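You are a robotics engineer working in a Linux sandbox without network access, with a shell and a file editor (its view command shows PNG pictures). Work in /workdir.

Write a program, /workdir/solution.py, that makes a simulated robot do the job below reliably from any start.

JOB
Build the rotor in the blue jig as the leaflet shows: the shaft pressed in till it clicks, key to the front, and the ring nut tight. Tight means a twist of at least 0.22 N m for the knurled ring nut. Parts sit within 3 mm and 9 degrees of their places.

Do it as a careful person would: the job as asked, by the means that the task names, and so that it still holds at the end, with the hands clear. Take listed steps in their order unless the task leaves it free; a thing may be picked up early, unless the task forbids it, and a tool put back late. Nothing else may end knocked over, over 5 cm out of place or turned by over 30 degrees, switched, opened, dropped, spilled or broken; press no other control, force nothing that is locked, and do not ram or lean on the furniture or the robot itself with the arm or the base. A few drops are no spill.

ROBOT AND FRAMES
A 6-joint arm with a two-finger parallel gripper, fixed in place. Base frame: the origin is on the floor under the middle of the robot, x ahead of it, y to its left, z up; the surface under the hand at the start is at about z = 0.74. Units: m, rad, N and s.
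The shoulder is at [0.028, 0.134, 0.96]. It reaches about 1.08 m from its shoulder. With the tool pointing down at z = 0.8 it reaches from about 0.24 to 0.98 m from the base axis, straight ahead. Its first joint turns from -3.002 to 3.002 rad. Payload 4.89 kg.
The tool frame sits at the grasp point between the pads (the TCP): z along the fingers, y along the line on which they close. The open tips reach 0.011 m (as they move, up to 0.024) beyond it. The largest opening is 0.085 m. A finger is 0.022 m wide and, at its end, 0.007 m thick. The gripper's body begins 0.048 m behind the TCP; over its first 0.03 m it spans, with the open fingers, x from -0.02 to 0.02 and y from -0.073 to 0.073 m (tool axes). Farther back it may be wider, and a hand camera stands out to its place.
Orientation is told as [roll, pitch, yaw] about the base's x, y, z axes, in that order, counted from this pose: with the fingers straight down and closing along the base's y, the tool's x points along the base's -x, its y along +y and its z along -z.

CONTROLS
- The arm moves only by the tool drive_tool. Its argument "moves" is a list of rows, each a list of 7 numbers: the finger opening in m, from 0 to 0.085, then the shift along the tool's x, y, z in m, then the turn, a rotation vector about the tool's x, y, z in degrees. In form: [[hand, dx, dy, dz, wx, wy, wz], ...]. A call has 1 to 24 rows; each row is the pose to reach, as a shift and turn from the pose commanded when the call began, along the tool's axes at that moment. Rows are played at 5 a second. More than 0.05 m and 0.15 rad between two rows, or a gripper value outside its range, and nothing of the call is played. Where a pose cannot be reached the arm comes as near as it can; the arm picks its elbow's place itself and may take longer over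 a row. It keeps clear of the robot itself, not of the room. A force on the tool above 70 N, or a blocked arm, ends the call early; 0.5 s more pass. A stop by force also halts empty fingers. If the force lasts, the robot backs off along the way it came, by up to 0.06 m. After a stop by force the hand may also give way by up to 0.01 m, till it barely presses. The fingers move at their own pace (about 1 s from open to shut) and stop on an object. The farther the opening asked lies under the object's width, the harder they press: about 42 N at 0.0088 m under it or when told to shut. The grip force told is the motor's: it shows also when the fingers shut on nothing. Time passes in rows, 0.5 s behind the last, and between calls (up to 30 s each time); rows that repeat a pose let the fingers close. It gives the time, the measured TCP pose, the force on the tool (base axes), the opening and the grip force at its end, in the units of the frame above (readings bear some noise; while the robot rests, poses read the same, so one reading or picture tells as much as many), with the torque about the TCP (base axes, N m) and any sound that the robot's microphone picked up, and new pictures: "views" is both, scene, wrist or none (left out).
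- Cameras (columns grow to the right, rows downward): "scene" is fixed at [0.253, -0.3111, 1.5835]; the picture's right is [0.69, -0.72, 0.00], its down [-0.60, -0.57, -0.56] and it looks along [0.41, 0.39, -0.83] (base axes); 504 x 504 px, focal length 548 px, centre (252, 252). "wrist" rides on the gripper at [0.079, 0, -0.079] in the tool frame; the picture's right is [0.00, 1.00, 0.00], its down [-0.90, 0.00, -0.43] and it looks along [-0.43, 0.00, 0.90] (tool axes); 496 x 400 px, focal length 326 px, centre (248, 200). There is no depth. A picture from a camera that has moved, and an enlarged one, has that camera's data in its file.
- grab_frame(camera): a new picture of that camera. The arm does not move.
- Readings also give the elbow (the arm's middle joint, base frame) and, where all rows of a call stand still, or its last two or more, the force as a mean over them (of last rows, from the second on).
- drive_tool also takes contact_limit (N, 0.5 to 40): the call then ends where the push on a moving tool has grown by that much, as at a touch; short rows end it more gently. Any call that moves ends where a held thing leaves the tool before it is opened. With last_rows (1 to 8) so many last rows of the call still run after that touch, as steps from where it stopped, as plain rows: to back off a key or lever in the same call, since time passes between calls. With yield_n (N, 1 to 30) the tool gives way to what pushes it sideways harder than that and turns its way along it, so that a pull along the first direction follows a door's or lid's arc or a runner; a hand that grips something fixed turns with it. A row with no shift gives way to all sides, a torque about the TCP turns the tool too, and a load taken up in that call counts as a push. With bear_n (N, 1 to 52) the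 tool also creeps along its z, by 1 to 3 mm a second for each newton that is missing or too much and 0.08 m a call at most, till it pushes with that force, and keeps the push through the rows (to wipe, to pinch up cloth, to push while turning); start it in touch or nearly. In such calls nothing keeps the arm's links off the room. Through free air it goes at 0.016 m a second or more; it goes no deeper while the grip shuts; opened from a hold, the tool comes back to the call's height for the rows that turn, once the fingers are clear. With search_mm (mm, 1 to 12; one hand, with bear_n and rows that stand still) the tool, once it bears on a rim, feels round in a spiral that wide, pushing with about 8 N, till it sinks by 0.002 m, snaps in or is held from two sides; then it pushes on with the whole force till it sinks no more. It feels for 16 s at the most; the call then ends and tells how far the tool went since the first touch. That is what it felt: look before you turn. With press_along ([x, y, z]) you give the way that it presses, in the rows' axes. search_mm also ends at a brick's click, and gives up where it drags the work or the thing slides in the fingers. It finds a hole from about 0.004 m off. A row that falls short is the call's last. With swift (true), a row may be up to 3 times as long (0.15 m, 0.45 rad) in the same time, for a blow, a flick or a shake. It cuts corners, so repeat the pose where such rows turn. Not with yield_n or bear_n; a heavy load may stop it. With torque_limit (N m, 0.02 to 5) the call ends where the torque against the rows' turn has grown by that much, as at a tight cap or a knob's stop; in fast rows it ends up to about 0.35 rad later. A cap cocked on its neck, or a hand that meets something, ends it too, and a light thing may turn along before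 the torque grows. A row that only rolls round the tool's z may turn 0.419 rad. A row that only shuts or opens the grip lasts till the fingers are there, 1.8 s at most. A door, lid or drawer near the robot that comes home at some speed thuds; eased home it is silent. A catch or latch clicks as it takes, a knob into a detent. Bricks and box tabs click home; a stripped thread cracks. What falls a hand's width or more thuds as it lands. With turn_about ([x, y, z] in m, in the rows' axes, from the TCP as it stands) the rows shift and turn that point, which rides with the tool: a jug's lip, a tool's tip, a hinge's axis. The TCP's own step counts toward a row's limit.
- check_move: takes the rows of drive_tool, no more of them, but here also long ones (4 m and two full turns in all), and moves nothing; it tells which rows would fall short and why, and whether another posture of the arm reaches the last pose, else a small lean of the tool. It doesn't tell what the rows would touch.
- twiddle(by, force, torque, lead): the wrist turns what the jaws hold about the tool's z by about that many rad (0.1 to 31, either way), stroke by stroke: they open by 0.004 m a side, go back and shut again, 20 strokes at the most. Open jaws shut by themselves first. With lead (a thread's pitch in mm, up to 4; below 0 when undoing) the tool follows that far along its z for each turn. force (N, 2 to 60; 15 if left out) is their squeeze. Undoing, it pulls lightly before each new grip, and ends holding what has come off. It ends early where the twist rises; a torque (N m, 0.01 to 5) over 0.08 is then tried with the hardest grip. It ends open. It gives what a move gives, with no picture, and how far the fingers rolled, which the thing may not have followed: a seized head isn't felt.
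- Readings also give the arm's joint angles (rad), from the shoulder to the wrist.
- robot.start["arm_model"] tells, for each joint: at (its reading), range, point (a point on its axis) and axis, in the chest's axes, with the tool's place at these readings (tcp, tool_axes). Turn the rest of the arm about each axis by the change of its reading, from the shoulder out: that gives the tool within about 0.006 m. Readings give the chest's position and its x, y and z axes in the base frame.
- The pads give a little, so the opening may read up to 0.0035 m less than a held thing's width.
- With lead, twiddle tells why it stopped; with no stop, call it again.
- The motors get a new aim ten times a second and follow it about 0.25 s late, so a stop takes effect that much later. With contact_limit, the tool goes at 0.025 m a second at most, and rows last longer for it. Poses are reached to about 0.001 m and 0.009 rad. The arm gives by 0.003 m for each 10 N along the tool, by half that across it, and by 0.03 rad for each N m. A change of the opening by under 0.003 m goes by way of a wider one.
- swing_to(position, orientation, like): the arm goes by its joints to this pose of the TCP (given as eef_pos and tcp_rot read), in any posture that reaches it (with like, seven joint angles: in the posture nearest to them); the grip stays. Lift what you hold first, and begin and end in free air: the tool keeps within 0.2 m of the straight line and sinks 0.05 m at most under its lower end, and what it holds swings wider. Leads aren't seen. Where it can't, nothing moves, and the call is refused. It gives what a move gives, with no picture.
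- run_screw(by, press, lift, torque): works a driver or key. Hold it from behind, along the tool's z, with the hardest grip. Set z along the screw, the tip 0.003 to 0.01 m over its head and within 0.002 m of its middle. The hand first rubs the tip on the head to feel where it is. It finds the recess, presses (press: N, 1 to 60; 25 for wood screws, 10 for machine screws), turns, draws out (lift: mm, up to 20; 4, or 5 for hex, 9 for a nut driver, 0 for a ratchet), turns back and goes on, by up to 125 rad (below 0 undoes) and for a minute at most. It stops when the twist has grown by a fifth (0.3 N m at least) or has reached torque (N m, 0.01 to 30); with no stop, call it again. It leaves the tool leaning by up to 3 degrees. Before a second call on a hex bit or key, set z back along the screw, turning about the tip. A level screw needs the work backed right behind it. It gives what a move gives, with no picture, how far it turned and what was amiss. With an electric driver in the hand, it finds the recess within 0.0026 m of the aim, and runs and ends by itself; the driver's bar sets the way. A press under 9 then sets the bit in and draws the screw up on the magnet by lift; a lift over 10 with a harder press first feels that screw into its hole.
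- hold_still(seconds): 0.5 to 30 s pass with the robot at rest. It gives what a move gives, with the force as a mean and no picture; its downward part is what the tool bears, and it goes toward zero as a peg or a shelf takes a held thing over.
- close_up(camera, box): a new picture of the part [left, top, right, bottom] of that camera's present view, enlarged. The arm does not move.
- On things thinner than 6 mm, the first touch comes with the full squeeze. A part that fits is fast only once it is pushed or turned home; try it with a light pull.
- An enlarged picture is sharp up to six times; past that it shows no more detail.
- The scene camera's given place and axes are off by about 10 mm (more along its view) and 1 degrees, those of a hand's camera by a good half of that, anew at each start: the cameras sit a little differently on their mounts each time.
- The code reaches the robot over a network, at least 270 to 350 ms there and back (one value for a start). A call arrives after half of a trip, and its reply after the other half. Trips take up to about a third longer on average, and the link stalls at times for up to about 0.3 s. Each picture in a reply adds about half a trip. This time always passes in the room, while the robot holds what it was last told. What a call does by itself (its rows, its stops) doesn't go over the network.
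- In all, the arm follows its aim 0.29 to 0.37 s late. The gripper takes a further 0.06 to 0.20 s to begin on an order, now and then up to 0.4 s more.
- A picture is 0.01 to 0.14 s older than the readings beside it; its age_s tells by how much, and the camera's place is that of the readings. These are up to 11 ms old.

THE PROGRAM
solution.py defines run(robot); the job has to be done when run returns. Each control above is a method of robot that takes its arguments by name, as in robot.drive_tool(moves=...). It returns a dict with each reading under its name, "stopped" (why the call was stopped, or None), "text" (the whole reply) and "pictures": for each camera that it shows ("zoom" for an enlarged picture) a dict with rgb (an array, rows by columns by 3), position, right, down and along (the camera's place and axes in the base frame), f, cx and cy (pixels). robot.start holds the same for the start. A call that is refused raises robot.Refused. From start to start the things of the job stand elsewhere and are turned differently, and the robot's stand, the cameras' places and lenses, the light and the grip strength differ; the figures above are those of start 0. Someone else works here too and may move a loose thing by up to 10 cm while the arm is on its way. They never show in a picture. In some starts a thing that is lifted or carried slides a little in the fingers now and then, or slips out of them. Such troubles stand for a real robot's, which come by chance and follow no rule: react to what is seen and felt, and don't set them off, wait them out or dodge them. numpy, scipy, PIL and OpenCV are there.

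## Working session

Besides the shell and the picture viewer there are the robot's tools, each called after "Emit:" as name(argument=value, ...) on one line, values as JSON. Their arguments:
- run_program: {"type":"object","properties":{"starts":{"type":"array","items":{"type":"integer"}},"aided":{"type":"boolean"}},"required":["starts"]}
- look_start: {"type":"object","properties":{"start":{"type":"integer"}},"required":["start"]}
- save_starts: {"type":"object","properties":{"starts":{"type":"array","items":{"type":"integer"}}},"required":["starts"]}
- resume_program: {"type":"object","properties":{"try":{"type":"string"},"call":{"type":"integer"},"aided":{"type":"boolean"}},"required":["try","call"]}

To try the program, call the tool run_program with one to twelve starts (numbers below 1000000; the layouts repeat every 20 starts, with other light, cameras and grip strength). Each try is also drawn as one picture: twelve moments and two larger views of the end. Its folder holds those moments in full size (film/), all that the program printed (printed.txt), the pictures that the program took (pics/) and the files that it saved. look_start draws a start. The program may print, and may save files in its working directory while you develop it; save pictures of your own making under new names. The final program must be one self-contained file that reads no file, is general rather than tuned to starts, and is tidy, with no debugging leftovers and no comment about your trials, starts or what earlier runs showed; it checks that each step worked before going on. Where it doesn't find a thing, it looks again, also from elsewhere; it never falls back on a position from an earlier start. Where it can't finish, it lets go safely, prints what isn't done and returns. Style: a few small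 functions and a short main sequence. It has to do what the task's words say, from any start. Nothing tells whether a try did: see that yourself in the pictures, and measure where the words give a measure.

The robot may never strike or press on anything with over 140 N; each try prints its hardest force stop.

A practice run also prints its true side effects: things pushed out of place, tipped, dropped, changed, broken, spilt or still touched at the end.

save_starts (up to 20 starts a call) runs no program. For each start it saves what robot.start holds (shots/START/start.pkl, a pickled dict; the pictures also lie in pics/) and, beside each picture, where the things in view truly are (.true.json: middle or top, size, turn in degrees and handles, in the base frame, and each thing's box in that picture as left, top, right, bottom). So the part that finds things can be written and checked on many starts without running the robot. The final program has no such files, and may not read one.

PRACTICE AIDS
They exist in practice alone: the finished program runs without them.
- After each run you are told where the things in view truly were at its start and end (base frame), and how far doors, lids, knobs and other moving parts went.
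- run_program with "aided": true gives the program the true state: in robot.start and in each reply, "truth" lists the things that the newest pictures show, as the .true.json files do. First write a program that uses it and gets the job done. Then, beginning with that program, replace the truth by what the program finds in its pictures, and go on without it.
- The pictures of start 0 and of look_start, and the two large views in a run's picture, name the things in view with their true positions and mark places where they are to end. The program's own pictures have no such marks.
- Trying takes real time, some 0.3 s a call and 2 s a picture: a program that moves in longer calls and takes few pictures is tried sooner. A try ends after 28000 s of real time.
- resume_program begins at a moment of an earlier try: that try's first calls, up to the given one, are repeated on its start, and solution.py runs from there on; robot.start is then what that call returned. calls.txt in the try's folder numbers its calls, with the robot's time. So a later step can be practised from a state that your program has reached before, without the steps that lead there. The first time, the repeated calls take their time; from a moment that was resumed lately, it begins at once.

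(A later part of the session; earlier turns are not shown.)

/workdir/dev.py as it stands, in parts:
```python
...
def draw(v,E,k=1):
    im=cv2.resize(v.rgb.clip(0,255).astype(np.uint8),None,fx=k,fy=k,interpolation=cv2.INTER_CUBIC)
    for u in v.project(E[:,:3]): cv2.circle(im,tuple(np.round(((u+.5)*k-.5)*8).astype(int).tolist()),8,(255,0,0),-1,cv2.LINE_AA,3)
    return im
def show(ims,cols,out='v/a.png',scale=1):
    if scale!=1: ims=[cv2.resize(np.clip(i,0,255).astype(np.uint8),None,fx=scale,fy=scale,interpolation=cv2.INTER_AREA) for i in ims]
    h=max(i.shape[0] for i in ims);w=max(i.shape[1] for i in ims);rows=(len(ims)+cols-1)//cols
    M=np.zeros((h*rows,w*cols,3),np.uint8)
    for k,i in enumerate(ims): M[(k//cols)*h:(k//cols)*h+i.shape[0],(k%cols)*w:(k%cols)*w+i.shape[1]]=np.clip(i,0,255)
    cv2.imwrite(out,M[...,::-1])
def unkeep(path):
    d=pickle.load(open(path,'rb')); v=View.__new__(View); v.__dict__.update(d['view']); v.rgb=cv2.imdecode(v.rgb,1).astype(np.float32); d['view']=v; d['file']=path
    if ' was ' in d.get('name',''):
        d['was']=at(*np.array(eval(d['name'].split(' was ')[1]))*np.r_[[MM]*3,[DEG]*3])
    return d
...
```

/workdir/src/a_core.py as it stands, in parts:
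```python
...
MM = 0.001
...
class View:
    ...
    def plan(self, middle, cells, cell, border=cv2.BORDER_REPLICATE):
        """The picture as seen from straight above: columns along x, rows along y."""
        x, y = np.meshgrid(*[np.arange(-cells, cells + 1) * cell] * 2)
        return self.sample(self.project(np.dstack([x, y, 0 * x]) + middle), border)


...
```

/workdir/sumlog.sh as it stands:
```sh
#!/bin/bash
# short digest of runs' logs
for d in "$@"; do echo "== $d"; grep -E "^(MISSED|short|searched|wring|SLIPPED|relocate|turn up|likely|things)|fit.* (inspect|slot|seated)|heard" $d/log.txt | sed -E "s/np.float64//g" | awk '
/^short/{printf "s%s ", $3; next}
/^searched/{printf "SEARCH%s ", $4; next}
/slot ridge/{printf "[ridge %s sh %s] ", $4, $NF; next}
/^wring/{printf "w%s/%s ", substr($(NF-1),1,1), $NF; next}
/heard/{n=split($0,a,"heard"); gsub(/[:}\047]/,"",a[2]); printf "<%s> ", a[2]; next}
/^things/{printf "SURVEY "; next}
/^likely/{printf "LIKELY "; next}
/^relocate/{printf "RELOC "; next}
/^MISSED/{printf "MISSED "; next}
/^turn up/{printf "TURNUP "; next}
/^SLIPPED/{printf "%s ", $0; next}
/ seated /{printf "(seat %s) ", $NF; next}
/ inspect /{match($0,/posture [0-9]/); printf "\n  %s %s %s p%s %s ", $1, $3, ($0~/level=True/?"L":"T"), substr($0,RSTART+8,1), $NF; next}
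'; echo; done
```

Emit:
run_program(starts=[53,55,43,46,51,57,58,59,60,61,62,63], aided=true)

```text
start 53: the program ran to its end; ended at 855 s after 307 calls; force stops 0; side effects: none; picture: runs/042_start53/film.png
truly, at the start (base frame, m): end ring middle [0.496, 0.107, 0.744], turned 2.0 degrees; lamination pack middle [0.565, -0.037, 0.749], turned 111.0 degrees; lamination pack middle [0.869, 0.312, 0.749], turned 27.0 degrees; end ring middle [0.542, -0.148, 0.744], turned 50.0 degrees; magnet block middle [0.74, -0.107, 0.761], turned -90.0 degrees; magnet block middle [0.74, -0.152, 0.761], turned -90.0 degrees; magnet block middle [0.74, -0.197, 0.761], turned -90.0 degrees; magnet block middle [0.74, -0.242, 0.761], turned -90.0 degrees; ball bearing middle [0.552, -0.247, 0.744], turned 102.0 degrees; rotor shaft middle [0.76, 0.21, 0.803], turned -50.0 degrees; knurled ring nut middle [0.68, -0.086, 0.746], turned 100.0 degrees
truly, at the end (base frame, m): end ring middle [0.68, 0.04, 0.788], turned -90.0 degrees; lamination pack middle [0.68, 0.04, 0.801], turned -91.0 degrees; lamination pack middle [0.68, 0.04, 0.819], turned -92.0 degrees; end ring middle [0.68, 0.04, 0.832], turned -92.0 degrees; magnet block middle [0.74, -0.107, 0.761], turned -90.0 degrees; magnet block middle [0.74, -0.152, 0.761], turned -90.0 degrees; magnet block middle [0.74, -0.197, 0.761], turned -90.0 degrees; magnet block middle [0.74, -0.242, 0.761], turned -90.0 degrees; ball bearing middle [0.68, 0.04, 0.853], turned -86.0 degrees; rotor shaft middle [0.68, 0.04, 0.814], turned -90.0 degrees; knurled ring nut middle [0.68, 0.04, 0.842], turned -114.0 degrees; leaflet middle [0.971, -0.085, 0.873], turned -93.0 degrees
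The rotor is built.

start 55: the program ran to its end; ended at 976 s after 340 calls; force stops 0; side effects: none; picture: runs/042_start55/film.png
truly, at the start (base frame, m): end ring middle [0.611, 0.111, 0.744], turned -7.0 degrees; lamination pack middle [0.763, 0.312, 0.749], turned 5.0 degrees; lamination pack middle [0.56, 0.281, 0.749], turned -11.0 degrees; end ring middle [0.705, -0.128, 0.744], turned 40.0 degrees; magnet block middle [0.79, -0.108, 0.761], turned -90.0 degrees; magnet block middle [0.79, -0.153, 0.761], turned -90.0 degrees; magnet block middle [0.79, -0.198, 0.761], turned -90.0 degrees; magnet block middle [0.79, -0.243, 0.761], turned -90.0 degrees; ball bearing middle [0.615, -0.198, 0.744], turned -93.0 degrees; rotor shaft middle [0.81, 0.21, 0.803], turned -50.0 degrees; knurled ring nut middle [0.606, -0.138, 0.746], turned 83.0 degrees
truly, at the end (base frame, m): end ring middle [0.73, 0.04, 0.788], turned -92.0 degrees; lamination pack middle [0.73, 0.04, 0.819], turned -91.0 degrees; lamination pack middle [0.73, 0.04, 0.801], turned -92.0 degrees; end ring middle [0.73, 0.04, 0.832], turned -91.0 degrees; magnet block middle [0.79, -0.108, 0.761], turned -90.0 degrees; magnet block middle [0.79, -0.153, 0.761], turned -90.0 degrees; magnet block middle [0.79, -0.198, 0.761], turned -90.0 degrees; magnet block middle [0.79, -0.243, 0.761], turned -90.0 degrees; ball bearing middle [0.73, 0.04, 0.853], turned -133.0 degrees; rotor shaft middle [0.73, 0.04, 0.814], turned -90.0 degrees; knurled ring nut middle [0.73, 0.04, 0.842], turned 5.0 degrees; leaflet middle [1.01, 0.075, 0.873], turned -101.0 degrees
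The rotor is built.

start 43: the program ran to its end; ended at 921 s after 327 calls; force stops 0; side effects: none; picture: runs/042_start43/film.png
truly, at the start (base frame, m): lamination pack middle [0.419, -0.014, 0.749], turned 24.0 degrees; end ring middle [0.5, -0.108, 0.744], turned 18.0 degrees; magnet block middle [0.64, -0.158, 0.761], turned -90.0 degrees; magnet block middle [0.64, -0.203, 0.761], turned -90.0 degrees; magnet block middle [0.64, -0.248, 0.761], turned -90.0 degrees; magnet block middle [0.64, -0.293, 0.761], turned -90.0 degrees; ball bearing middle [0.413, -0.292, 0.744], turned -22.0 degrees; rotor shaft middle [0.66, 0.16, 0.803], turned -50.0 degrees; knurled ring nut middle [0.447, -0.208, 0.746], turned 92.0 degrees
truly, at the end (base frame, m): end ring middle [0.58, -0.01, 0.832], turned -92.0 degrees; lamination pack middle [0.58, -0.01, 0.801], turned -92.0 degrees; lamination pack middle [0.58, -0.01, 0.819], turned -91.0 degrees; end ring middle [0.58, -0.01, 0.788], turned -93.0 degrees; magnet block middle [0.64, -0.158, 0.761], turned -90.0 degrees; magnet block middle [0.64, -0.203, 0.761], turned -90.0 degrees; magnet block middle [0.64, -0.248, 0.761], turned -90.0 degrees; magnet block middle [0.64, -0.293, 0.761], turned -90.0 degrees; ball bearing middle [0.58, -0.01, 0.853], turned -9.0 degrees; rotor shaft middle [0.58, -0.01, 0.814], turned -90.0 degrees; knurled ring nut middle [0.58, -0.01, 0.842], turned -117.0 degrees; leaflet middle [0.81, -0.118, 0.873], turned -78.0 degrees
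The rotor is built.

start 46: the program ran to its end; ended at 944 s after 328 calls; force stops 0; side effects: none; picture: runs/042_start46/film.png
truly, at the start (base frame, m): end ring middle [0.585, 0.071, 0.744], turned -154.0 degrees; lamination pack middle [0.461, 0.159, 0.749], turned -4.0 degrees; lamination pack middle [0.631, 0.29, 0.749], turned 25.0 degrees; end ring middle [0.499, -0.028, 0.744], turned 87.0 degrees; magnet block middle [0.69, -0.208, 0.761], turned -90.0 degrees; magnet block middle [0.69, -0.253, 0.761], turned -90.0 degrees; magnet block middle [0.69, -0.298, 0.761], turned -90.0 degrees; magnet block middle [0.69, -0.343, 0.761], turned -90.0 degrees; ball bearing middle [0.572, -0.351, 0.744], turned -20.0 degrees; rotor shaft middle [0.71, 0.11, 0.803], turned -50.0 degrees; knurled ring nut middle [0.505, -0.16, 0.746], turned 24.0 degrees; leaflet middle [0.851, -0.145, 0.873], turned -93.0 degrees
truly, at the end (base frame, m): end ring middle [0.63, -0.06, 0.832], turned -92.0 degrees; lamination pack middle [0.63, -0.06, 0.801], turned -92.0 degrees; lamination pack middle [0.63, -0.06, 0.819], turned -91.0 degrees; end ring middle [0.63, -0.06, 0.788], turned -95.0 degrees; magnet block middle [0.69, -0.208, 0.761], turned -90.0 degrees; magnet block middle [0.69, -0.253, 0.761], turned -90.0 degrees; magnet block middle [0.69, -0.298, 0.761], turned -90.0 degrees; magnet block middle [0.69, -0.343, 0.761], turned -90.0 degrees; ball bearing middle [0.63, -0.06, 0.853], turned 153.0 degrees; rotor shaft middle [0.63, -0.06, 0.814], turned -90.0 degrees; knurled ring nut middle [0.63, -0.06, 0.842], turned -2.0 degrees; leaflet middle [0.851, -0.145, 0.873], turned -93.0 degrees
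The rotor is built.

start 51: the program ran to its end; ended at 872 s after 298 calls; force stops 0; side effects: none; picture: runs/042_start51/film.png
truly, at the start (base frame, m): end ring middle [0.651, 0.16, 0.744], turned -92.0 degrees; lamination pack middle [0.518, 0.049, 0.749], turned -68.0 degrees; lamination pack middle [0.524, 0.306, 0.749], turned -54.0 degrees; end ring middle [0.569, -0.154, 0.744], turned -134.0 degrees; magnet block middle [0.74, -0.157, 0.761], turned -90.0 degrees; magnet block middle [0.74, -0.202, 0.761], turned -90.0 degrees; magnet block middle [0.74, -0.247, 0.761], turned -90.0 degrees; magnet block middle [0.74, -0.292, 0.761], turned -90.0 degrees; ball bearing middle [0.754, -0.458, 0.744], turned 15.0 degrees; rotor shaft middle [0.76, 0.16, 0.803], turned -50.0 degrees; knurled ring nut middle [0.667, -0.191, 0.746], turned 45.0 degrees
truly, at the end (base frame, m): end ring middle [0.68, -0.01, 0.832], turned -91.0 degrees; lamination pack middle [0.68, -0.01, 0.801], turned -90.0 degrees; lamination pack middle [0.68, -0.01, 0.819], turned -91.0 degrees; end ring middle [0.68, -0.01, 0.788], turned -91.0 degrees; magnet block middle [0.74, -0.157, 0.761], turned -90.0 degrees; magnet block middle [0.74, -0.202, 0.761], turned -90.0 degrees; magnet block middle [0.74, -0.247, 0.761], turned -90.0 degrees; magnet block middle [0.74, -0.292, 0.761], turned -90.0 degrees; ball bearing middle [0.68, -0.01, 0.853], turned -168.0 degrees; rotor shaft middle [0.68, -0.01, 0.814], turned -90.0 degrees; knurled ring nut middle [0.68, -0.01, 0.842], turned -162.0 degrees; leaflet middle [0.996, 0.097, 0.873], turned -87.0 degrees
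The rotor is built.

start 57: the program ran to its end; ended at 1234 s after 423 calls; force stops 0; side effects: none; picture: runs/042_start57/film.png
truly, at the start (base frame, m): end ring middle [0.378, 0.194, 0.744], turned -132.0 degrees; lamination pack middle [0.499, 0.393, 0.749], turned -85.0 degrees; lamination pack middle [0.642, 0.078, 0.749], turned -113.0 degrees; end ring middle [0.474, -0.01, 0.744], turned 60.0 degrees; magnet block middle [0.59, -0.058, 0.761], turned -90.0 degrees; magnet block middle [0.59, -0.103, 0.761], turned -90.0 degrees; magnet block middle [0.59, -0.148, 0.761], turned -90.0 degrees; magnet block middle [0.59, -0.193, 0.761], turned -90.0 degrees; ball bearing middle [0.444, -0.161, 0.744], turned -78.0 degrees; rotor shaft middle [0.61, 0.26, 0.803], turned -50.0 degrees; knurled ring nut middle [0.456, -0.087, 0.746], turned -84.0 degrees; leaflet middle [0.832, 0.061, 0.873], turned -94.0 degrees
truly, at the end (base frame, m): end ring middle [0.53, 0.09, 0.832], turned -92.0 degrees; lamination pack middle [0.53, 0.09, 0.819], turned -92.0 degrees; lamination pack middle [0.53, 0.09, 0.801], turned -92.0 degrees; end ring middle [0.53, 0.09, 0.788], turned -93.0 degrees; magnet block middle [0.59, -0.058, 0.761], turned -90.0 degrees; magnet block middle [0.59, -0.103, 0.761], turned -90.0 degrees; magnet block middle [0.59, -0.148, 0.761], turned -90.0 degrees; magnet block middle [0.59, -0.193, 0.761], turned -90.0 degrees; ball bearing middle [0.53, 0.09, 0.853], turned -165.0 degrees; rotor shaft middle [0.53, 0.09, 0.814], turned -90.0 degrees; knurled ring nut middle [0.53, 0.09, 0.842], turned 66.0 degrees; leaflet middle [0.832, 0.061, 0.873], turned -94.0 degrees
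The rotor is built.

start 58: the program ran to its end; ended at 805 s after 274 calls; force stops 0; side effects: ring nut on the floor; picture: runs/042_start58/film.png
truly, at the start (base frame, m): end ring middle [0.537, 0.178, 0.744], turned -79.0 degrees; lamination pack middle [0.528, 0.411, 0.749], turned -7.0 degrees; lamination pack middle [0.483, 0.038, 0.749], turned 98.0 degrees; end ring middle [0.586, -0.104, 0.744], turned 88.0 degrees; magnet block middle [0.69, -0.107, 0.761], turned -90.0 degrees; magnet block middle [0.69, -0.152, 0.761], turned -90.0 degrees; magnet block middle [0.69, -0.197, 0.761], turned -90.0 degrees; magnet block middle [0.69, -0.242, 0.761], turned -90.0 degrees; ball bearing middle [0.763, -0.118, 0.744], turned 15.0 degrees; rotor shaft middle [0.71, 0.21, 0.803], turned -50.0 degrees; knurled ring nut middle [0.532, -0.22, 0.746], turned 77.0 degrees
truly, at the end (base frame, m): end ring middle [0.63, 0.04, 0.832], turned -89.0 degrees; lamination pack middle [0.63, 0.04, 0.819], turned -90.0 degrees; lamination pack middle [0.63, 0.04, 0.801], turned -89.0 degrees; end ring middle [0.63, 0.04, 0.788], turned -91.0 degrees; magnet block middle [0.69, -0.107, 0.761], turned -90.0 degrees; magnet block middle [0.69, -0.152, 0.761], turned -90.0 degrees; magnet block middle [0.69, -0.197, 0.761], turned -90.0 degrees; magnet block middle [0.69, -0.242, 0.761], turned -90.0 degrees; ball bearing middle [0.763, -0.118, 0.744], turned 15.0 degrees; rotor shaft middle [0.63, 0.04, 0.814], turned -90.0 degrees; leaflet middle [0.94, -0.028, 0.873], turned -85.0 degrees
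Stopped: no ring nut was found. Not done: ring nut, ball bearing.

start 59: the program ran to its end; ended at 941 s after 333 calls; force stops 0; side effects: none; picture: runs/042_start59/film.png
truly, at the start (base frame, m): end ring middle [0.55, 0.039, 0.744], turned -39.0 degrees; lamination pack middle [0.432, 0.076, 0.749], turned 23.0 degrees; lamination pack middle [0.624, 0.173, 0.749], turned 178.0 degrees; end ring middle [0.445, -0.159, 0.744], turned 0.0 degrees; magnet block middle [0.64, -0.257, 0.761], turned -90.0 degrees; magnet block middle [0.64, -0.302, 0.761], turned -90.0 degrees; magnet block middle [0.64, -0.347, 0.761], turned -90.0 degrees; magnet block middle [0.64, -0.392, 0.761], turned -90.0 degrees; ball bearing middle [0.474, -0.232, 0.744], turned 139.0 degrees; rotor shaft middle [0.66, 0.06, 0.803], turned -50.0 degrees; knurled ring nut middle [0.537, -0.339, 0.746], turned 97.0 degrees
truly, at the end (base frame, m): end ring middle [0.58, -0.11, 0.832], turned -92.0 degrees; lamination pack middle [0.58, -0.11, 0.801], turned -91.0 degrees; lamination pack middle [0.58, -0.11, 0.819], turned -91.0 degrees; end ring middle [0.58, -0.11, 0.788], turned -91.0 degrees; magnet block middle [0.64, -0.257, 0.761], turned -90.0 degrees; magnet block middle [0.64, -0.302, 0.761], turned -90.0 degrees; magnet block middle [0.64, -0.347, 0.761], turned -90.0 degrees; magnet block middle [0.64, -0.392, 0.761], turned -90.0 degrees; ball bearing middle [0.58, -0.11, 0.853], turned 157.0 degrees; rotor shaft middle [0.58, -0.11, 0.814], turned -90.0 degrees; knurled ring nut middle [0.58, -0.11, 0.842], turned -124.0 degrees; leaflet middle [0.843, -0.05, 0.873], turned -97.0 degrees
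The rotor is built.

start 60: the program ran to its end; ended at 900 s after 312 calls; force stops 0; side effects: none; picture: runs/042_start60/film.png
truly, at the start (base frame, m): end ring middle [0.645, 0.215, 0.744], turned -46.0 degrees; lamination pack middle [0.555, 0.045, 0.749], turned -112.0 degrees; lamination pack middle [0.601, 0.34, 0.749], turned 101.0 degrees; end ring middle [0.594, -0.064, 0.744], turned 15.0 degrees; magnet block middle [0.74, -0.107, 0.761], turned -90.0 degrees; magnet block middle [0.74, -0.152, 0.761], turned -90.0 degrees; magnet block middle [0.74, -0.197, 0.761], turned -90.0 degrees; magnet block middle [0.74, -0.242, 0.761], turned -90.0 degrees; ball bearing middle [0.659, -0.254, 0.744], turned 132.0 degrees; rotor shaft middle [0.76, 0.21, 0.803], turned -50.0 degrees; knurled ring nut middle [0.513, -0.181, 0.746], turned 84.0 degrees
truly, at the end (base frame, m): end ring middle [0.68, 0.04, 0.832], turned -91.0 degrees; lamination pack middle [0.68, 0.04, 0.801], turned -90.0 degrees; lamination pack middle [0.68, 0.04, 0.819], turned -91.0 degrees; end ring middle [0.68, 0.04, 0.788], turned -90.0 degrees; magnet block middle [0.74, -0.107, 0.761], turned -90.0 degrees; magnet block middle [0.74, -0.152, 0.761], turned -90.0 degrees; magnet block middle [0.74, -0.197, 0.761], turned -90.0 degrees; magnet block middle [0.74, -0.242, 0.761], turned -90.0 degrees; ball bearing middle [0.68, 0.041, 0.853], turned -58.0 degrees; rotor shaft middle [0.68, 0.04, 0.814], turned -90.0 degrees; knurled ring nut middle [0.68, 0.04, 0.842], turned -126.0 degrees; leaflet middle [0.982, 0.123, 0.873], turned -90.0 degrees
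The rotor is built.

start 61: the program ran to its end; ended at 814 s after 299 calls; force stops 0; side effects: none; picture: runs/042_start61/film.png
truly, at the start (base frame, m): end ring middle [0.549, -0.047, 0.744], turned -9.0 degrees; lamination pack middle [0.655, 0.229, 0.749], turned -118.0 degrees; lamination pack middle [0.799, -0.042, 0.749], turned 71.0 degrees; end ring middle [0.645, -0.228, 0.744], turned -120.0 degrees; magnet block middle [0.74, -0.208, 0.761], turned -90.0 degrees; magnet block middle [0.74, -0.253, 0.761], turned -90.0 degrees; magnet block middle [0.74, -0.298, 0.761], turned -90.0 degrees; magnet block middle [0.74, -0.343, 0.761], turned -90.0 degrees; ball bearing middle [0.589, -0.407, 0.744], turned 72.0 degrees; rotor shaft middle [0.76, 0.11, 0.803], turned -50.0 degrees; knurled ring nut middle [0.522, -0.271, 0.746], turned 108.0 degrees; leaflet middle [0.975, -0.129, 0.873], turned -94.0 degrees
truly, at the end (base frame, m): end ring middle [0.68, -0.06, 0.788], turned -90.0 degrees; lamination pack middle [0.68, -0.06, 0.819], turned -91.0 degrees; lamination pack middle [0.68, -0.06, 0.801], turned -90.0 degrees; end ring middle [0.68, -0.06, 0.832], turned -91.0 degrees; magnet block middle [0.74, -0.208, 0.761], turned -90.0 degrees; magnet block middle [0.74, -0.253, 0.761], turned -90.0 degrees; magnet block middle [0.74, -0.298, 0.761], turned -90.0 degrees; magnet block middle [0.74, -0.343, 0.761], turned -90.0 degrees; ball bearing middle [0.68, -0.06, 0.853], turned 71.0 degrees; rotor shaft middle [0.68, -0.06, 0.814], turned -90.0 degrees; knurled ring nut middle [0.68, -0.06, 0.842], turned 110.0 degrees; leaflet middle [0.975, -0.129, 0.873], turned -94.0 degrees
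The rotor is built.

start 62: the program ran to its end; ended at 831 s after 310 calls; force stops 0; side effects: none; picture: runs/042_start62/film.png
truly, at the start (base frame, m): end ring middle [0.547, 0.029, 0.744], turned -58.0 degrees; lamination pack middle [0.55, 0.17, 0.749], turned 149.0 degrees; lamination pack middle [0.454, -0.126, 0.749], turned -142.0 degrees; end ring middle [0.513, -0.227, 0.744], turned -87.0 degrees; magnet block middle [0.64, -0.258, 0.761], turned -90.0 degrees; magnet block middle [0.64, -0.303, 0.761], turned -90.0 degrees; magnet block middle [0.64, -0.348, 0.761], turned -90.0 degrees; magnet block middle [0.64, -0.393, 0.761], turned -90.0 degrees; ball bearing middle [0.741, -0.428, 0.744], turned -106.0 degrees; rotor shaft middle [0.66, 0.06, 0.803], turned -50.0 degrees; knurled ring nut middle [0.537, -0.297, 0.746], turned 120.0 degrees; leaflet middle [0.846, -0.075, 0.873], turned -98.0 degrees
truly, at the end (base frame, m): end ring middle [0.58, -0.11, 0.832], turned -91.0 degrees; lamination pack middle [0.58, -0.11, 0.819], turned -91.0 degrees; lamination pack middle [0.58, -0.11, 0.801], turned -92.0 degrees; end ring middle [0.58, -0.11, 0.788], turned -92.0 degrees; magnet block middle [0.64, -0.258, 0.761], turned -90.0 degrees; magnet block middle [0.64, -0.303, 0.761], turned -90.0 degrees; magnet block middle [0.64, -0.348, 0.761], turned -90.0 degrees; magnet block middle [0.64, -0.393, 0.761], turned -90.0 degrees; ball bearing middle [0.58, -0.11, 0.853], turned -106.0 degrees; rotor shaft middle [0.58, -0.11, 0.814], turned -90.0 degrees; knurled ring nut middle [0.58, -0.11, 0.842], turned 96.0 degrees; leaflet middle [0.846, -0.075, 0.873], turned -98.0 degrees
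The rotor is built.

start 63: the program ran to its end; ended at 903 s after 305 calls; force stops 1, the hardest at 97 N; side effects: none; picture: runs/042_start63/film.png
truly, at the start (base frame, m): end ring middle [0.563, 0.145, 0.744], turned 167.0 degrees; lamination pack middle [0.419, -0.014, 0.749], turned 24.0 degrees; lamination pack middle [0.438, 0.242, 0.749], turned 130.0 degrees; end ring middle [0.5, -0.107, 0.744], turned 18.0 degrees; magnet block middle [0.64, -0.157, 0.761], turned -90.0 degrees; magnet block middle [0.64, -0.202, 0.761], turned -90.0 degrees; magnet block middle [0.64, -0.247, 0.761], turned -90.0 degrees; magnet block middle [0.64, -0.292, 0.761], turned -90.0 degrees; ball bearing middle [0.413, -0.292, 0.744], turned -22.0 degrees; rotor shaft middle [0.66, 0.16, 0.803], turned -50.0 degrees; knurled ring nut middle [0.447, -0.208, 0.746], turned 92.0 degrees; leaflet middle [0.81, -0.117, 0.873], turned -78.0 degrees
truly, at the end (base frame, m): end ring middle [0.58, -0.01, 0.832], turned -90.0 degrees; lamination pack middle [0.58, -0.01, 0.801], turned -89.0 degrees; lamination pack middle [0.58, -0.01, 0.819], turned -90.0 degrees; end ring middle [0.58, -0.01, 0.788], turned -90.0 degrees; magnet block middle [0.64, -0.157, 0.761], turned -90.0 degrees; magnet block middle [0.64, -0.202, 0.761], turned -90.0 degrees; magnet block middle [0.64, -0.247, 0.761], turned -90.0 degrees; magnet block middle [0.64, -0.292, 0.761], turned -90.0 degrees; ball bearing middle [0.413, -0.292, 0.744], turned -22.0 degrees; rotor shaft middle [0.58, -0.01, 0.814], turned -90.0 degrees; knurled ring nut middle [0.686, -0.013, 0.755], turned 97.0 degrees; leaflet middle [0.811, -0.117, 0.873], turned -78.0 degrees
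Stopped: no ring nut was found. Not done: ring nut, ball bearing.
```

```bash
cd /workdir; echo == 58; sed -n '/INJECT/,$p' runs/042_start58/log.txt | head -12 | cut -c1-200; echo == 63;  sed -n '/INJECT/,$p' runs/042_start63/log.txt | sed -E 's/np.float64//g' | head -48 | cut -c1-230; ./sumlog.sh runs/042_start{53,55,43,46,51,57,59,60,61,62} | grep -oE "^== .*|MISSED|SLIPPED|RELOC|TURNUP" | tr '\n' ' ' | sed 's/== /\n/g'
```

```text
== 58
INJECT ring nut angle 179 d 49
   t=282.9 [578.3, 41.7, 830.5, 0.2, 0.3, -0.8] F[0.1, 0.3, -0.9] M[0.0, 0.0, 0.04] w=34.0 g=39.5  
   t=284.4 [578.3, 41.5, 830.7, 0.2, 0.3, -0.8] F[-0.2, -0.8, 0.3] M[-0.01, 0.02, 0.01] w=46.3 g=0.1  
   t=286.7 [631.5, 39.9, 912.4, -0.1, -0.1, 0.1] F[-0.2, 0.1, 0.1] M[0.01, 0.05, 0.03] w=46.3 g=0.0  {'heard': 'thud, thud'}
fit031 seated ring nut [-1.1, 0.3, -1.6, -0.0, -0.0, 0.0]: [631.5, 40.6, 847.4, -0.0, 0.0, -179.9] share 0.20 TRUE [531.0, 1362.0, 17.0] top 40 yaw 54.0 tilt 90
fit032 seated ring nut [-1.4, -0.6, 4.0, 18.6, 2.2, 0.8]: [631.8, 41.5, 852.9, 18.6, 2.2, -179.1] share 0.26 TRUE [531.0, 1362.0, 17.0] top 40 yaw 54.0 tilt 90
   t=289.6 [631.9, 41.8, 1074.4, -0.1, -0.1, 0.1] F[-0.7, -0.3, -0.3] M[-0.01, 0.01, -0.02] w=46.3 g=0.2  
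   t=293.0 [682.3, -272.1, 1078.9, 0.2, 25.0, 0.1] F[0.5, -0.2, -0.4] M[-0.01, 0.0, 0.02] w=85.4 g=0.0  
   t=296.6 [684.7, 10.7, 1075.4, -0.2, 25.0, -0.5] F[0.3, -0.4, 0.3] M[-0.03, -0.01, 0.0] w=85.4 g=0.1  
   t=300.2 [680.3, 291.6, 1074.7, 0.1, 25.1, 0.3] F[1.4, -0.1, -0.5] M[0.01, -0.02, -0.03] w=85.4 g=0.0  
things 4 [('jig', [632, 42]), ('stand', [713, 214]), ('tray', [692, -174]), ('ball bearing', [766, -115])]
   t=303.3 [683.4, 290.8, 1076.9, 0.1, 25.1, 0.2] F[-1.1, 0.2, 0.3] M[0.0, 0.02, 0.02] w=85.4 g=0.1  
== 63
INJECT ring nut angle -4 d 52
   t=344.6 [630.2, -12.7, 828.5, 0.1, 0.0, -3.7] F[-0.4, -0.8, -1.2] M[0.03, -0.03, 0.0] w=34.0 g=43.6  
   t=346.4 [630.2, -12.8, 828.3, 0.1, 0.0, -3.7] F[0.2, -0.2, 0.2] M[0.0, -0.02, 0.0] w=45.9 g=0.1  
   t=348.8 [579.9, -7.0, 915.1, 0.0, 0.2, -0.1] F[-0.1, -0.3, -0.4] M[-0.03, 0.0, 0.0] w=45.9 g=0.0  
fit035 seated ring nut [-5.9, -0.2, -11.7, 0.0, -0.0, 0.0]: [585.4, -9.5, 837.2, -0.0, 0.0, -179.9] share 0.20 TRUE [686.0, -13.0, 755.0] top 773 yaw 97.0 tilt 135
fit036 seated ring nut [-10.3, -0.6, -7.2, -7.0, 22.0, 0.4]: [589.8, -9.1, 841.6, -7.0, 22.0, -179.5] share 0.28 TRUE [686.0, -13.0, 755.0] top 773 yaw 97.0 tilt 135
   t=351.6 [577.3, -6.6, 1075.0, 0.0, 0.1, -0.1] F[-0.6, 0.5, -0.1] M[-0.02, -0.03, 0.01] w=45.9 g=0.0  
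   t=355.4 [633.6, 235.8, 1077.5, -0.2, 25.0, 0.3] F[-0.7, 0.5, -0.9] M[-0.01, 0.05, 0.01] w=84.7 g=0.0  
   t=359.0 [633.6, -38.5, 1073.3, 0.0, 25.0, -0.1] F[0.4, 0.2, -0.4] M[0.01, 0.02, 0.0] w=84.7 g=0.0  
   t=362.6 [629.9, -317.9, 1077.7, 0.0, 25.0, -0.1] F[-0.2, 0.8, 0.4] M[0.0, -0.02, 0.01] w=84.7 g=0.1  
things 6 [('jig', [580, -8]), ('stand', [662, 163]), ('tray', [641, -224]), ('ball bearing', [415, -290])]
   t=365.8 [632.5, -320.7, 1075.8, 0.0, 25.0, -0.1] F[-0.1, -0.5, 0.4] M[0.03, 0.0, 0.02] w=84.7 g=0.1  
   t=369.4 [630.8, -38.6, 1074.1, -0.1, 25.0, -0.1] F[-0.7, 0.4, -0.1] M[0.02, 0.01, 0.0] w=84.7 g=0.0  
   t=373.0 [630.4, 240.5, 1075.2, 0.0, 25.1, 0.4] F[-0.3, -0.6, -0.4] M[-0.02, 0.0, 0.0] w=84.7 g=0.0  
things 7 [('jig', [581, -8]), ('stand', [662, 162]), ('tray', [641, -224]), ('ball bearing', [414, -290])]
likely [[417.0, -293.0], [548.0, 6.0], [638.0, -317.0], [547.0, -27.0], [637.0, -158.0], [639.0, -129.0], [660.0, 161.0], [639.0, -188.0], [612.0, 44.0]]
   t=386.6 [416.4, -293.2, 913.8, 0.1, 0.1, -50.1] F[-0.1, -0.6, -0.5] M[0.01, 0.0, 0.0] w=84.7 g=0.1  
   t=391.9 [417.1, -295.1, 915.9, -0.1, 0.0, 50.0] F[-1.2, 0.1, -0.2] M[-0.01, 0.0, 0.02] w=84.7 g=0.1  
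fit037 inspect ring nut level=True posture 2 of [0.33, 0.34, 0.38]: [407.7, -287.2, 774.0, -0.0, -0.0, -179.9] share 0.38 TRUE [686.0, -13.0, 755.0] top 773 yaw 97.0 tilt 135
fit038 inspect ring nut level=False posture 2 of [0.33, 0.34, 0.38, 0.32, 0.36, 0.3]: [407.7, -287.2, 774.0, -0.0, -0.0, -179.9] share 0.38 TRUE [686.0, -13.0, 755.0] top 773 yaw 97.0 tilt 135
   t=404.4 [548.9, 4.8, 915.5, 0.2, -0.0, -76.7] F[0.9, 0.8, 0.4] M[0.01, 0.01, 0.0] w=84.7 g=0.0  
   t=409.6 [546.7, 7.8, 915.7, 0.0, 0.2, 23.6] F[0.0, 0.8, -0.2] M[0.0, -0.03, 0.04] w=84.7 g=0.0  
fit039 inspect ring nut level=True posture 2 of [0.41, 0.34, 0.57]: [543.0, 4.6, 774.0, 0.0, 0.0, -179.4] share 0.57 TRUE [686.0, -13.0, 755.0] top 773 yaw 97.0 tilt 135
fit040 inspect ring nut level=False posture 2 of [0.41, 0.34, 0.57, 0.32, 0.33, 0.46]: [543.0, 4.6, 774.0, 0.0, 0.0, -179.4] share 0.57 TRUE [686.0, -13.0, 755.0] top 773 yaw 97.0 tilt 135
   t=420.5 [637.7, -317.2, 914.8, 0.1, 0.1, -49.7] F[0.6, -0.5, 0.1] M[0.02, 0.01, -0.02] w=84.7 g=0.1  
   t=425.7 [639.9, -317.9, 914.0, 0.2, -0.0, 50.0] F[-0.4, 1.0, 1.0] M[0.03, 0.0, 0.01] w=84.7 g=0.1  
fit041 inspect ring nut level=True posture 2 of [0.47, 0.49, 0.68]: [639.3, -303.5, 774.0, 0.0, -0.0, 86.3] share 0.68 TRUE [686.0, -13.0, 755.0] top 773 yaw 97.0 tilt 135
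fit042 inspect ring nut level=False posture 2 of [0.47, 0.49, 0.68, 0.45, 0.42, 0.62]: [639.3, -303.5, 774.0, 0.0, -0.0, 86.3] share 0.68 TRUE [686.0, -13.0, 755.0] top 773 yaw 97.0 tilt 135
   t=436.4 [551.2, -25.8, 914.6, -0.3, -0.2, -22.1] F[0.1, 0.5, -0.2] M[0.0, 0.02, 0.01] w=84.7 g=0.1  
   t=441.7 [543.8, -27.2, 914.5, -0.1, -0.1, 77.8] F[-0.3, 0.1, 0.0] M[-0.01, -0.01, 0.0] w=84.7 g=0.0  
fit043 inspect ring nut level=True posture 2 of [0.41, 0.4, 0.56]: [542.8, -21.8, 774.0, -0.0, 0.0, 177.9] share 0.56 TRUE [686.0, -13.0, 755.0] top 773 yaw 97.0 tilt 135
fit044 inspect ring nut level=False posture 2 of [0.41, 0.4, 0.56, 0.33, 0.32, 0.55]: [542.8, -21.8, 774.0, -0.0, 0.0, 177.9] share 0.56 TRUE [686.0, -13.0, 755.0] top 773 yaw 97.0 tilt 135
   t=453.7 [636.6, -158.7, 914.1, -0.1, -0.1, -50.1] F[-0.5, -0.5, 0.0] M[0.04, -0.01, -0.01] w=84.7 g=0.1  
   t=458.9 [637.4, -156.2, 915.0, 0.1, 0.0, 50.1] F[0.1, 0.8, -0.2] M[0.01, 0.01, 0.0] w=84.7 g=0.1  
fit045 inspect ring nut level=True posture 2 of [0.51, 0.45, 0.59]: [636.8, -156.5, 774.0, -0.0, -0.0, 89.8] share 0.59 TRUE [686.0, -13.0, 755.0] top 773 yaw 97.0 tilt 135
fit046 inspect ring nut level=False posture 2 of [0.51, 0.45, 0.59, 0.45, 0.41, 0.64]: [634.5, -141.7, 778.7, -7.1, 8.0, 90.2] share 0.64 TRUE [686.0, -13.0, 755.0] top 773 yaw 97.0 tilt 135
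   t=470.5 [638.9, -130.1, 914.8, -0.1, -0.1, -49.8] F[0.2, -0.2, 1.0] M[0.04, -0.01, 0.0] w=84.7 g=0.1  
   t=475.7 [639.4, -128.3, 915.3, 0.0, -0.1, 49.9] F[-0.1, -0.1, -0.8] M[0.01, -0.03, -0.05] w=84.7 g=0.2  
fit047 inspect ring nut level=True posture 2 of [0.47, 0.43, 0.64]: [638.6, -145.8, 774.0, -0.0, 0.0, 94.5] share 0.64 TRUE [686.0, -13.0, 755.0] top 773 yaw 97.0 tilt 135
fit048 inspect ring nut level=False posture 2 of [0.47, 0.43, 0.64, 0.38, 0.34, 0.63]: [638.6, -145.8, 774.0, -0.0, 0.0, 94.5] share 0.64 TRUE [686.0, -13.0, 755.0] top 773 yaw 97.0 tilt 135
   t=486.9 [661.5, 162.1, 916.3, 0.1, 0.0, -50.1] F[1.4, 0.6, -0.4] M[-0.02, 0.0, -0.02] w=84.7 g=0.0  
   t=492.1 [658.9, 159.6, 915.0, 0.3, -0.1, 50.1] F[0.2, 0.2, 0.5] M[-0.04, -0.01, 0.0] w=84.7 g=0.0  
fit049 inspect ring nut level=True posture 2 of [0.24, 0.3, 0.48]: [667.5, 148.7, 774.0, 0.0, -0.0, -56.1] share 0.48 TRUE [686.0, -13.0, 755.0] top 773 yaw 97.0 tilt 135
fit050 inspect ring nut level=False posture 2 of [0.24, 0.3, 0.48, 0.35, 0.32, 0.43]: [667.5, 148.7, 774.0, 0.0, -0.0, -56.1] share 0.48 TRUE [686.0, -13.0, 755.0] top 773 yaw 97.0 tilt 135
   t=503.5 [636.3, -187.7, 916.8, 0.1, 0.0, -50.2] F[0.9, 0.3, 0.1] M[-0.04, 0.0, 0.01] w=84.7 g=0.0  
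   t=508.8 [641.3, -187.8, 914.7, -0.1, 0.2, 50.2] F[0.6, -0.1, 0.8] M[0.01, 0.03, -0.04] w=84.7 g=0.0  
fit051 inspect ring nut level=True posture 2 of [0.41, 0.39, 0.56]: [637.1, -201.2, 774.0, -0.0, -0.0, 91.7] share 0.56 TRUE [686.0, -13.0, 755.0] top 773 yaw 97.0 tilt 135
fit052 inspect ring nut level=False posture 2 of [0.41, 0.39, 0.56, 0.34, 0.34, 0.59]: [644.9, -203.8, 771.9, 20.3, -11.9, 91.8] share 0.59 TRUE [686.0, -13.0, 755.0] top 773 yaw 97.0 tilt 135

runs/042_start53 RELOC RELOC 
runs/042_start55 RELOC 
runs/042_start43 RELOC SLIPPED 
runs/042_start46 RELOC RELOC 
runs/042_start51 RELOC RELOC 
runs/042_start57 RELOC TURNUP TURNUP RELOC TURNUP 
runs/042_start59 RELOC RELOC 
runs/042_start60 RELOC RELOC 
runs/042_start61 RELOC RELOC 
runs/042_start62 RELOC RELOC 
```

```bash
cd /workdir && grep -n -B14 -A10 -E "stopped in row.*(above|70 N|over)" runs/042_start63/log.txt | cut -c1-210 | head -60; grep -n -i "force stop\|above 70\|97" runs/042_start63/printed.txt | head; grep -n -E "^(relocate|turn up|MISSED)|inspect.*share 0\.(69|[789])" runs/042_start63/log.txt | cut -c1-200; cut -c1-200 runs/042_start63/log.txt | grep -oE "stopped in row [0-9]+: .{30}|the [a-z ]{20}" | sed -E 's/row [0-9]+//' | sort | uniq -c
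```

```text
154:fit033 inspect ring nut level=True posture 0 of [0.97, 0.81, 0.38]: [446.1, -208.0, 753.0, 0.0, -0.0, -0.0] share 0.97 TRUE [447.0, -208.0, 746.0] top 753 yaw 92.0 tilt 0
277:fit077 inspect ring nut level=True posture 2 of [0.46, 0.5, 0.7]: [638.8, -304.5, 774.0, 0.0, 0.0, 92.3] share 0.70 TRUE [686.0, -13.0, 755.0] top 773 yaw 97.0 tilt 135
278:fit078 inspect ring nut level=False posture 2 of [0.46, 0.5, 0.7, 0.48, 0.43, 0.63]: [638.8, -304.5, 774.0, 0.0, 0.0, 92.3] share 0.70 TRUE [686.0, -13.0, 755.0] top 773 yaw 97.0 tilt 135
279:relocate -0.0072 0.034 [638.8, -304.5, 774.3, -0.0, -0.0, -87.7] [429.5, -9.7, 774.3, 0.0, 0.0, -90.0]
      2 stopped in : the force on the tool changed 
      1 stopped in : the force on the tool passed i
      1 stopped in : the held thing left the tool; 
      1 the commanded pose is no
      1 the readings are from af
```

```bash
cd /workdir && sed -n 277,295p runs/042_start63/log.txt | cut -c1-210; grep -E "^(things|likely)" runs/042_start63/log.txt | tail -8 | cut -c1-220; cat > t100.py <<'E'
from dev import *
ims=[]
for s in 6,8,9:
  for k in range(3):
    d=unkeep(f'runs/042_start63/survey{s:02d}_{k}.pkl'); v=d['view']
    ims.append(cv2.resize(v.plan(np.array([0.66,-0.01,0.75]),130,MM),None,fx=1.2,fy=1.2))
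a=unkeep('runs/042_start63/fit077.pkl'); b=unkeep('runs/042_start63/side077.pkl')
ims+=[cv2.resize(draw(x['view'],x['edges']),None,fx=0.63,fy=0.63) for x in (a,b)]
show(ims,6)
E
python3 t100.py
```

```text
fit077 inspect ring nut level=True posture 2 of [0.46, 0.5, 0.7]: [638.8, -304.5, 774.0, 0.0, 0.0, 92.3] share 0.70 TRUE [686.0, -13.0, 755.0] top 773 yaw 97.0 tilt 135
fit078 inspect ring nut level=False posture 2 of [0.46, 0.5, 0.7, 0.48, 0.43, 0.63]: [638.8, -304.5, 774.0, 0.0, 0.0, 92.3] share 0.70 TRUE [686.0, -13.0, 755.0] top 773 yaw 97.0 tilt 135
relocate -0.0072 0.034 [638.8, -304.5, 774.3, -0.0, -0.0, -87.7] [429.5, -9.7, 774.3, 0.0, 0.0, -90.0]
   t=772.7 [641.1, -317.8, 944.7, -0.1, 0.1, 49.8] F[0.7, -0.5, 1.4] M[0.0, -0.01, 0.0] w=84.7 g=0.2  
   t=779.1 [639.1, -303.9, 946.7, -0.3, 0.1, -87.6] F[-0.2, 0.3, -0.1] M[0.0, 0.02, 0.01] w=46.0 g=0.1  
   t=786.0 [640.4, -304.6, 798.6, -0.1, -0.2, -87.6] F[-0.3, -0.8, -0.7] M[0.02, -0.06, 0.07] w=46.0 g=0.0  
   t=789.5 [639.0, -304.6, 774.4, 0.3, 0.1, -87.6] F[0.3, 0.8, -0.5] M[-0.01, -0.01, -0.02] w=46.0 g=0.1  
   t=791.5 [639.5, -304.2, 774.5, 0.3, 0.0, -88.3] F[3.9, 2.7, 1.3] M[-0.67, 1.26, -0.72] w=34.3 g=43.9  
   t=793.1 [639.6, -304.1, 775.3, 0.2, -0.2, -89.3] F[7.6, -2.7, -4.7] M[0.14, -0.49, -0.1] w=34.2 g=43.7 stopped in row 3: the force on the tool passed its limit at 97 N (the readings are from af {'stops so fa
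   t=794.4 [639.6, -304.0, 775.3, 0.2, -0.2, -89.7] F[0.4, -1.1, -0.9] M[0.07, -0.63, 0.01] w=34.2 g=43.6 stopped in row 2: the force on the tool changed by as much as was asked; the commanded pos {'stops so fa
   t=796.1 [639.6, -304.0, 775.3, 0.2, -0.2, -88.7] F[-0.2, -0.2, 0.0] M[0.0, -0.04, -0.01] w=45.4 g=0.0  {'stops so far': '1, the hardest at 97 N'}
   t=797.9 [640.5, -303.7, 918.1, 0.3, -0.2, -88.7] F[-0.2, -0.6, 0.9] M[0.0, 0.0, -0.02] w=45.9 g=0.0  {'stops so far': '1, the hardest at 97 N'}
   t=802.1 [429.0, -9.7, 910.7, 0.1, 0.3, -50.4] F[0.2, -0.2, 0.0] M[0.02, -0.01, -0.03] w=85.3 g=0.0  {'stops so far': '1, the hardest at 97 N'}
   t=807.3 [430.3, -8.9, 917.9, 0.0, 0.1, 50.2] F[0.2, 0.0, 0.2] M[0.01, 0.01, 0.0] w=85.3 g=0.1  {'stops so far': '1, the hardest at 97 N'}
fit079 inspect ring nut level=True posture 0 of [0.0, 0.0, 0.0]: [431.6, 0.7, 753.0, 0.0, 0.0, -0.0] share 0.00 TRUE [686.0, -13.0, 755.0] top 773 yaw 97.0 tilt 135
fit080 inspect ring nut level=False posture 0 of [0.0, 0.0, 0.0, -0.08, -0.08, -0.08]: [431.6, 0.7, 753.0, 0.0, 0.0, -0.0] share 0.00 TRUE [686.0, -13.0, 755.0] top 773 yaw 97.0 tilt 135
   t=816.0 [642.6, -160.2, 915.9, 0.1, -0.1, -49.7] F[0.4, -0.3, -0.3] M[0.02, 0.02, -0.02] w=85.3 g=0.1  {'stops so far': '1, the hardest at 97 N'}
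   t=821.2 [643.0, -156.4, 914.0, 0.2, -0.2, 49.6] F[0.1, -0.9, -0.1] M[-0.01, 0.02, 0.0] w=85.3 g=0.1  {'stops so far': '1, the hardest at 97 N'}
fit081 inspect ring nut level=True posture 2 of [0.5, 0.53, 0.53]: [637.2, -156.3, 774.0, -0.0, -0.0, 90.5] share 0.53 TRUE [686.0, -13.0, 755.0] top 773 yaw 97.0 tilt 135
likely [[564.0, 147.0], [549.0, -23.0], [664.0, 157.0], [622.0, -165.0], [623.0, -267.0], [644.0, -161.0], [621.0, -227.0], [548.0, -1.0], [550.0, 27.0]]
things 6 [('jig', [580, -8]), ('stand', [662, 163]), ('tray', [641, -224]), ('ball bearing', [415, -290])]
things 7 [('jig', [581, -8]), ('stand', [662, 162]), ('tray', [641, -224]), ('ball bearing', [414, -290])]
likely [[417.0, -293.0], [548.0, 6.0], [638.0, -317.0], [547.0, -27.0], [637.0, -158.0], [639.0, -129.0], [660.0, 161.0], [639.0, -188.0], [612.0, 44.0]]
things 8 [('jig', [584, -8]), ('ball bearing', [415, -290]), ('stand', [664, 163])]
likely [[417.0, -293.0], [543.0, -13.0], [548.0, 43.0], [663.0, 160.0], [547.0, -63.0], [666.0, 185.0], [612.0, 33.0], [668.0, 3.0], [611.0, -61.0]]
things 9 [('stand', [661, 163]), ('tray', [642, -224]), ('jig', [573, -8])]
likely [[613.0, 44.0], [642.0, -130.0], [642.0, -318.0], [643.0, -158.0], [665.0, 191.0], [640.0, -235.0], [550.0, 7.0], [643.0, -279.0], [674.0, 147.0]]
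```

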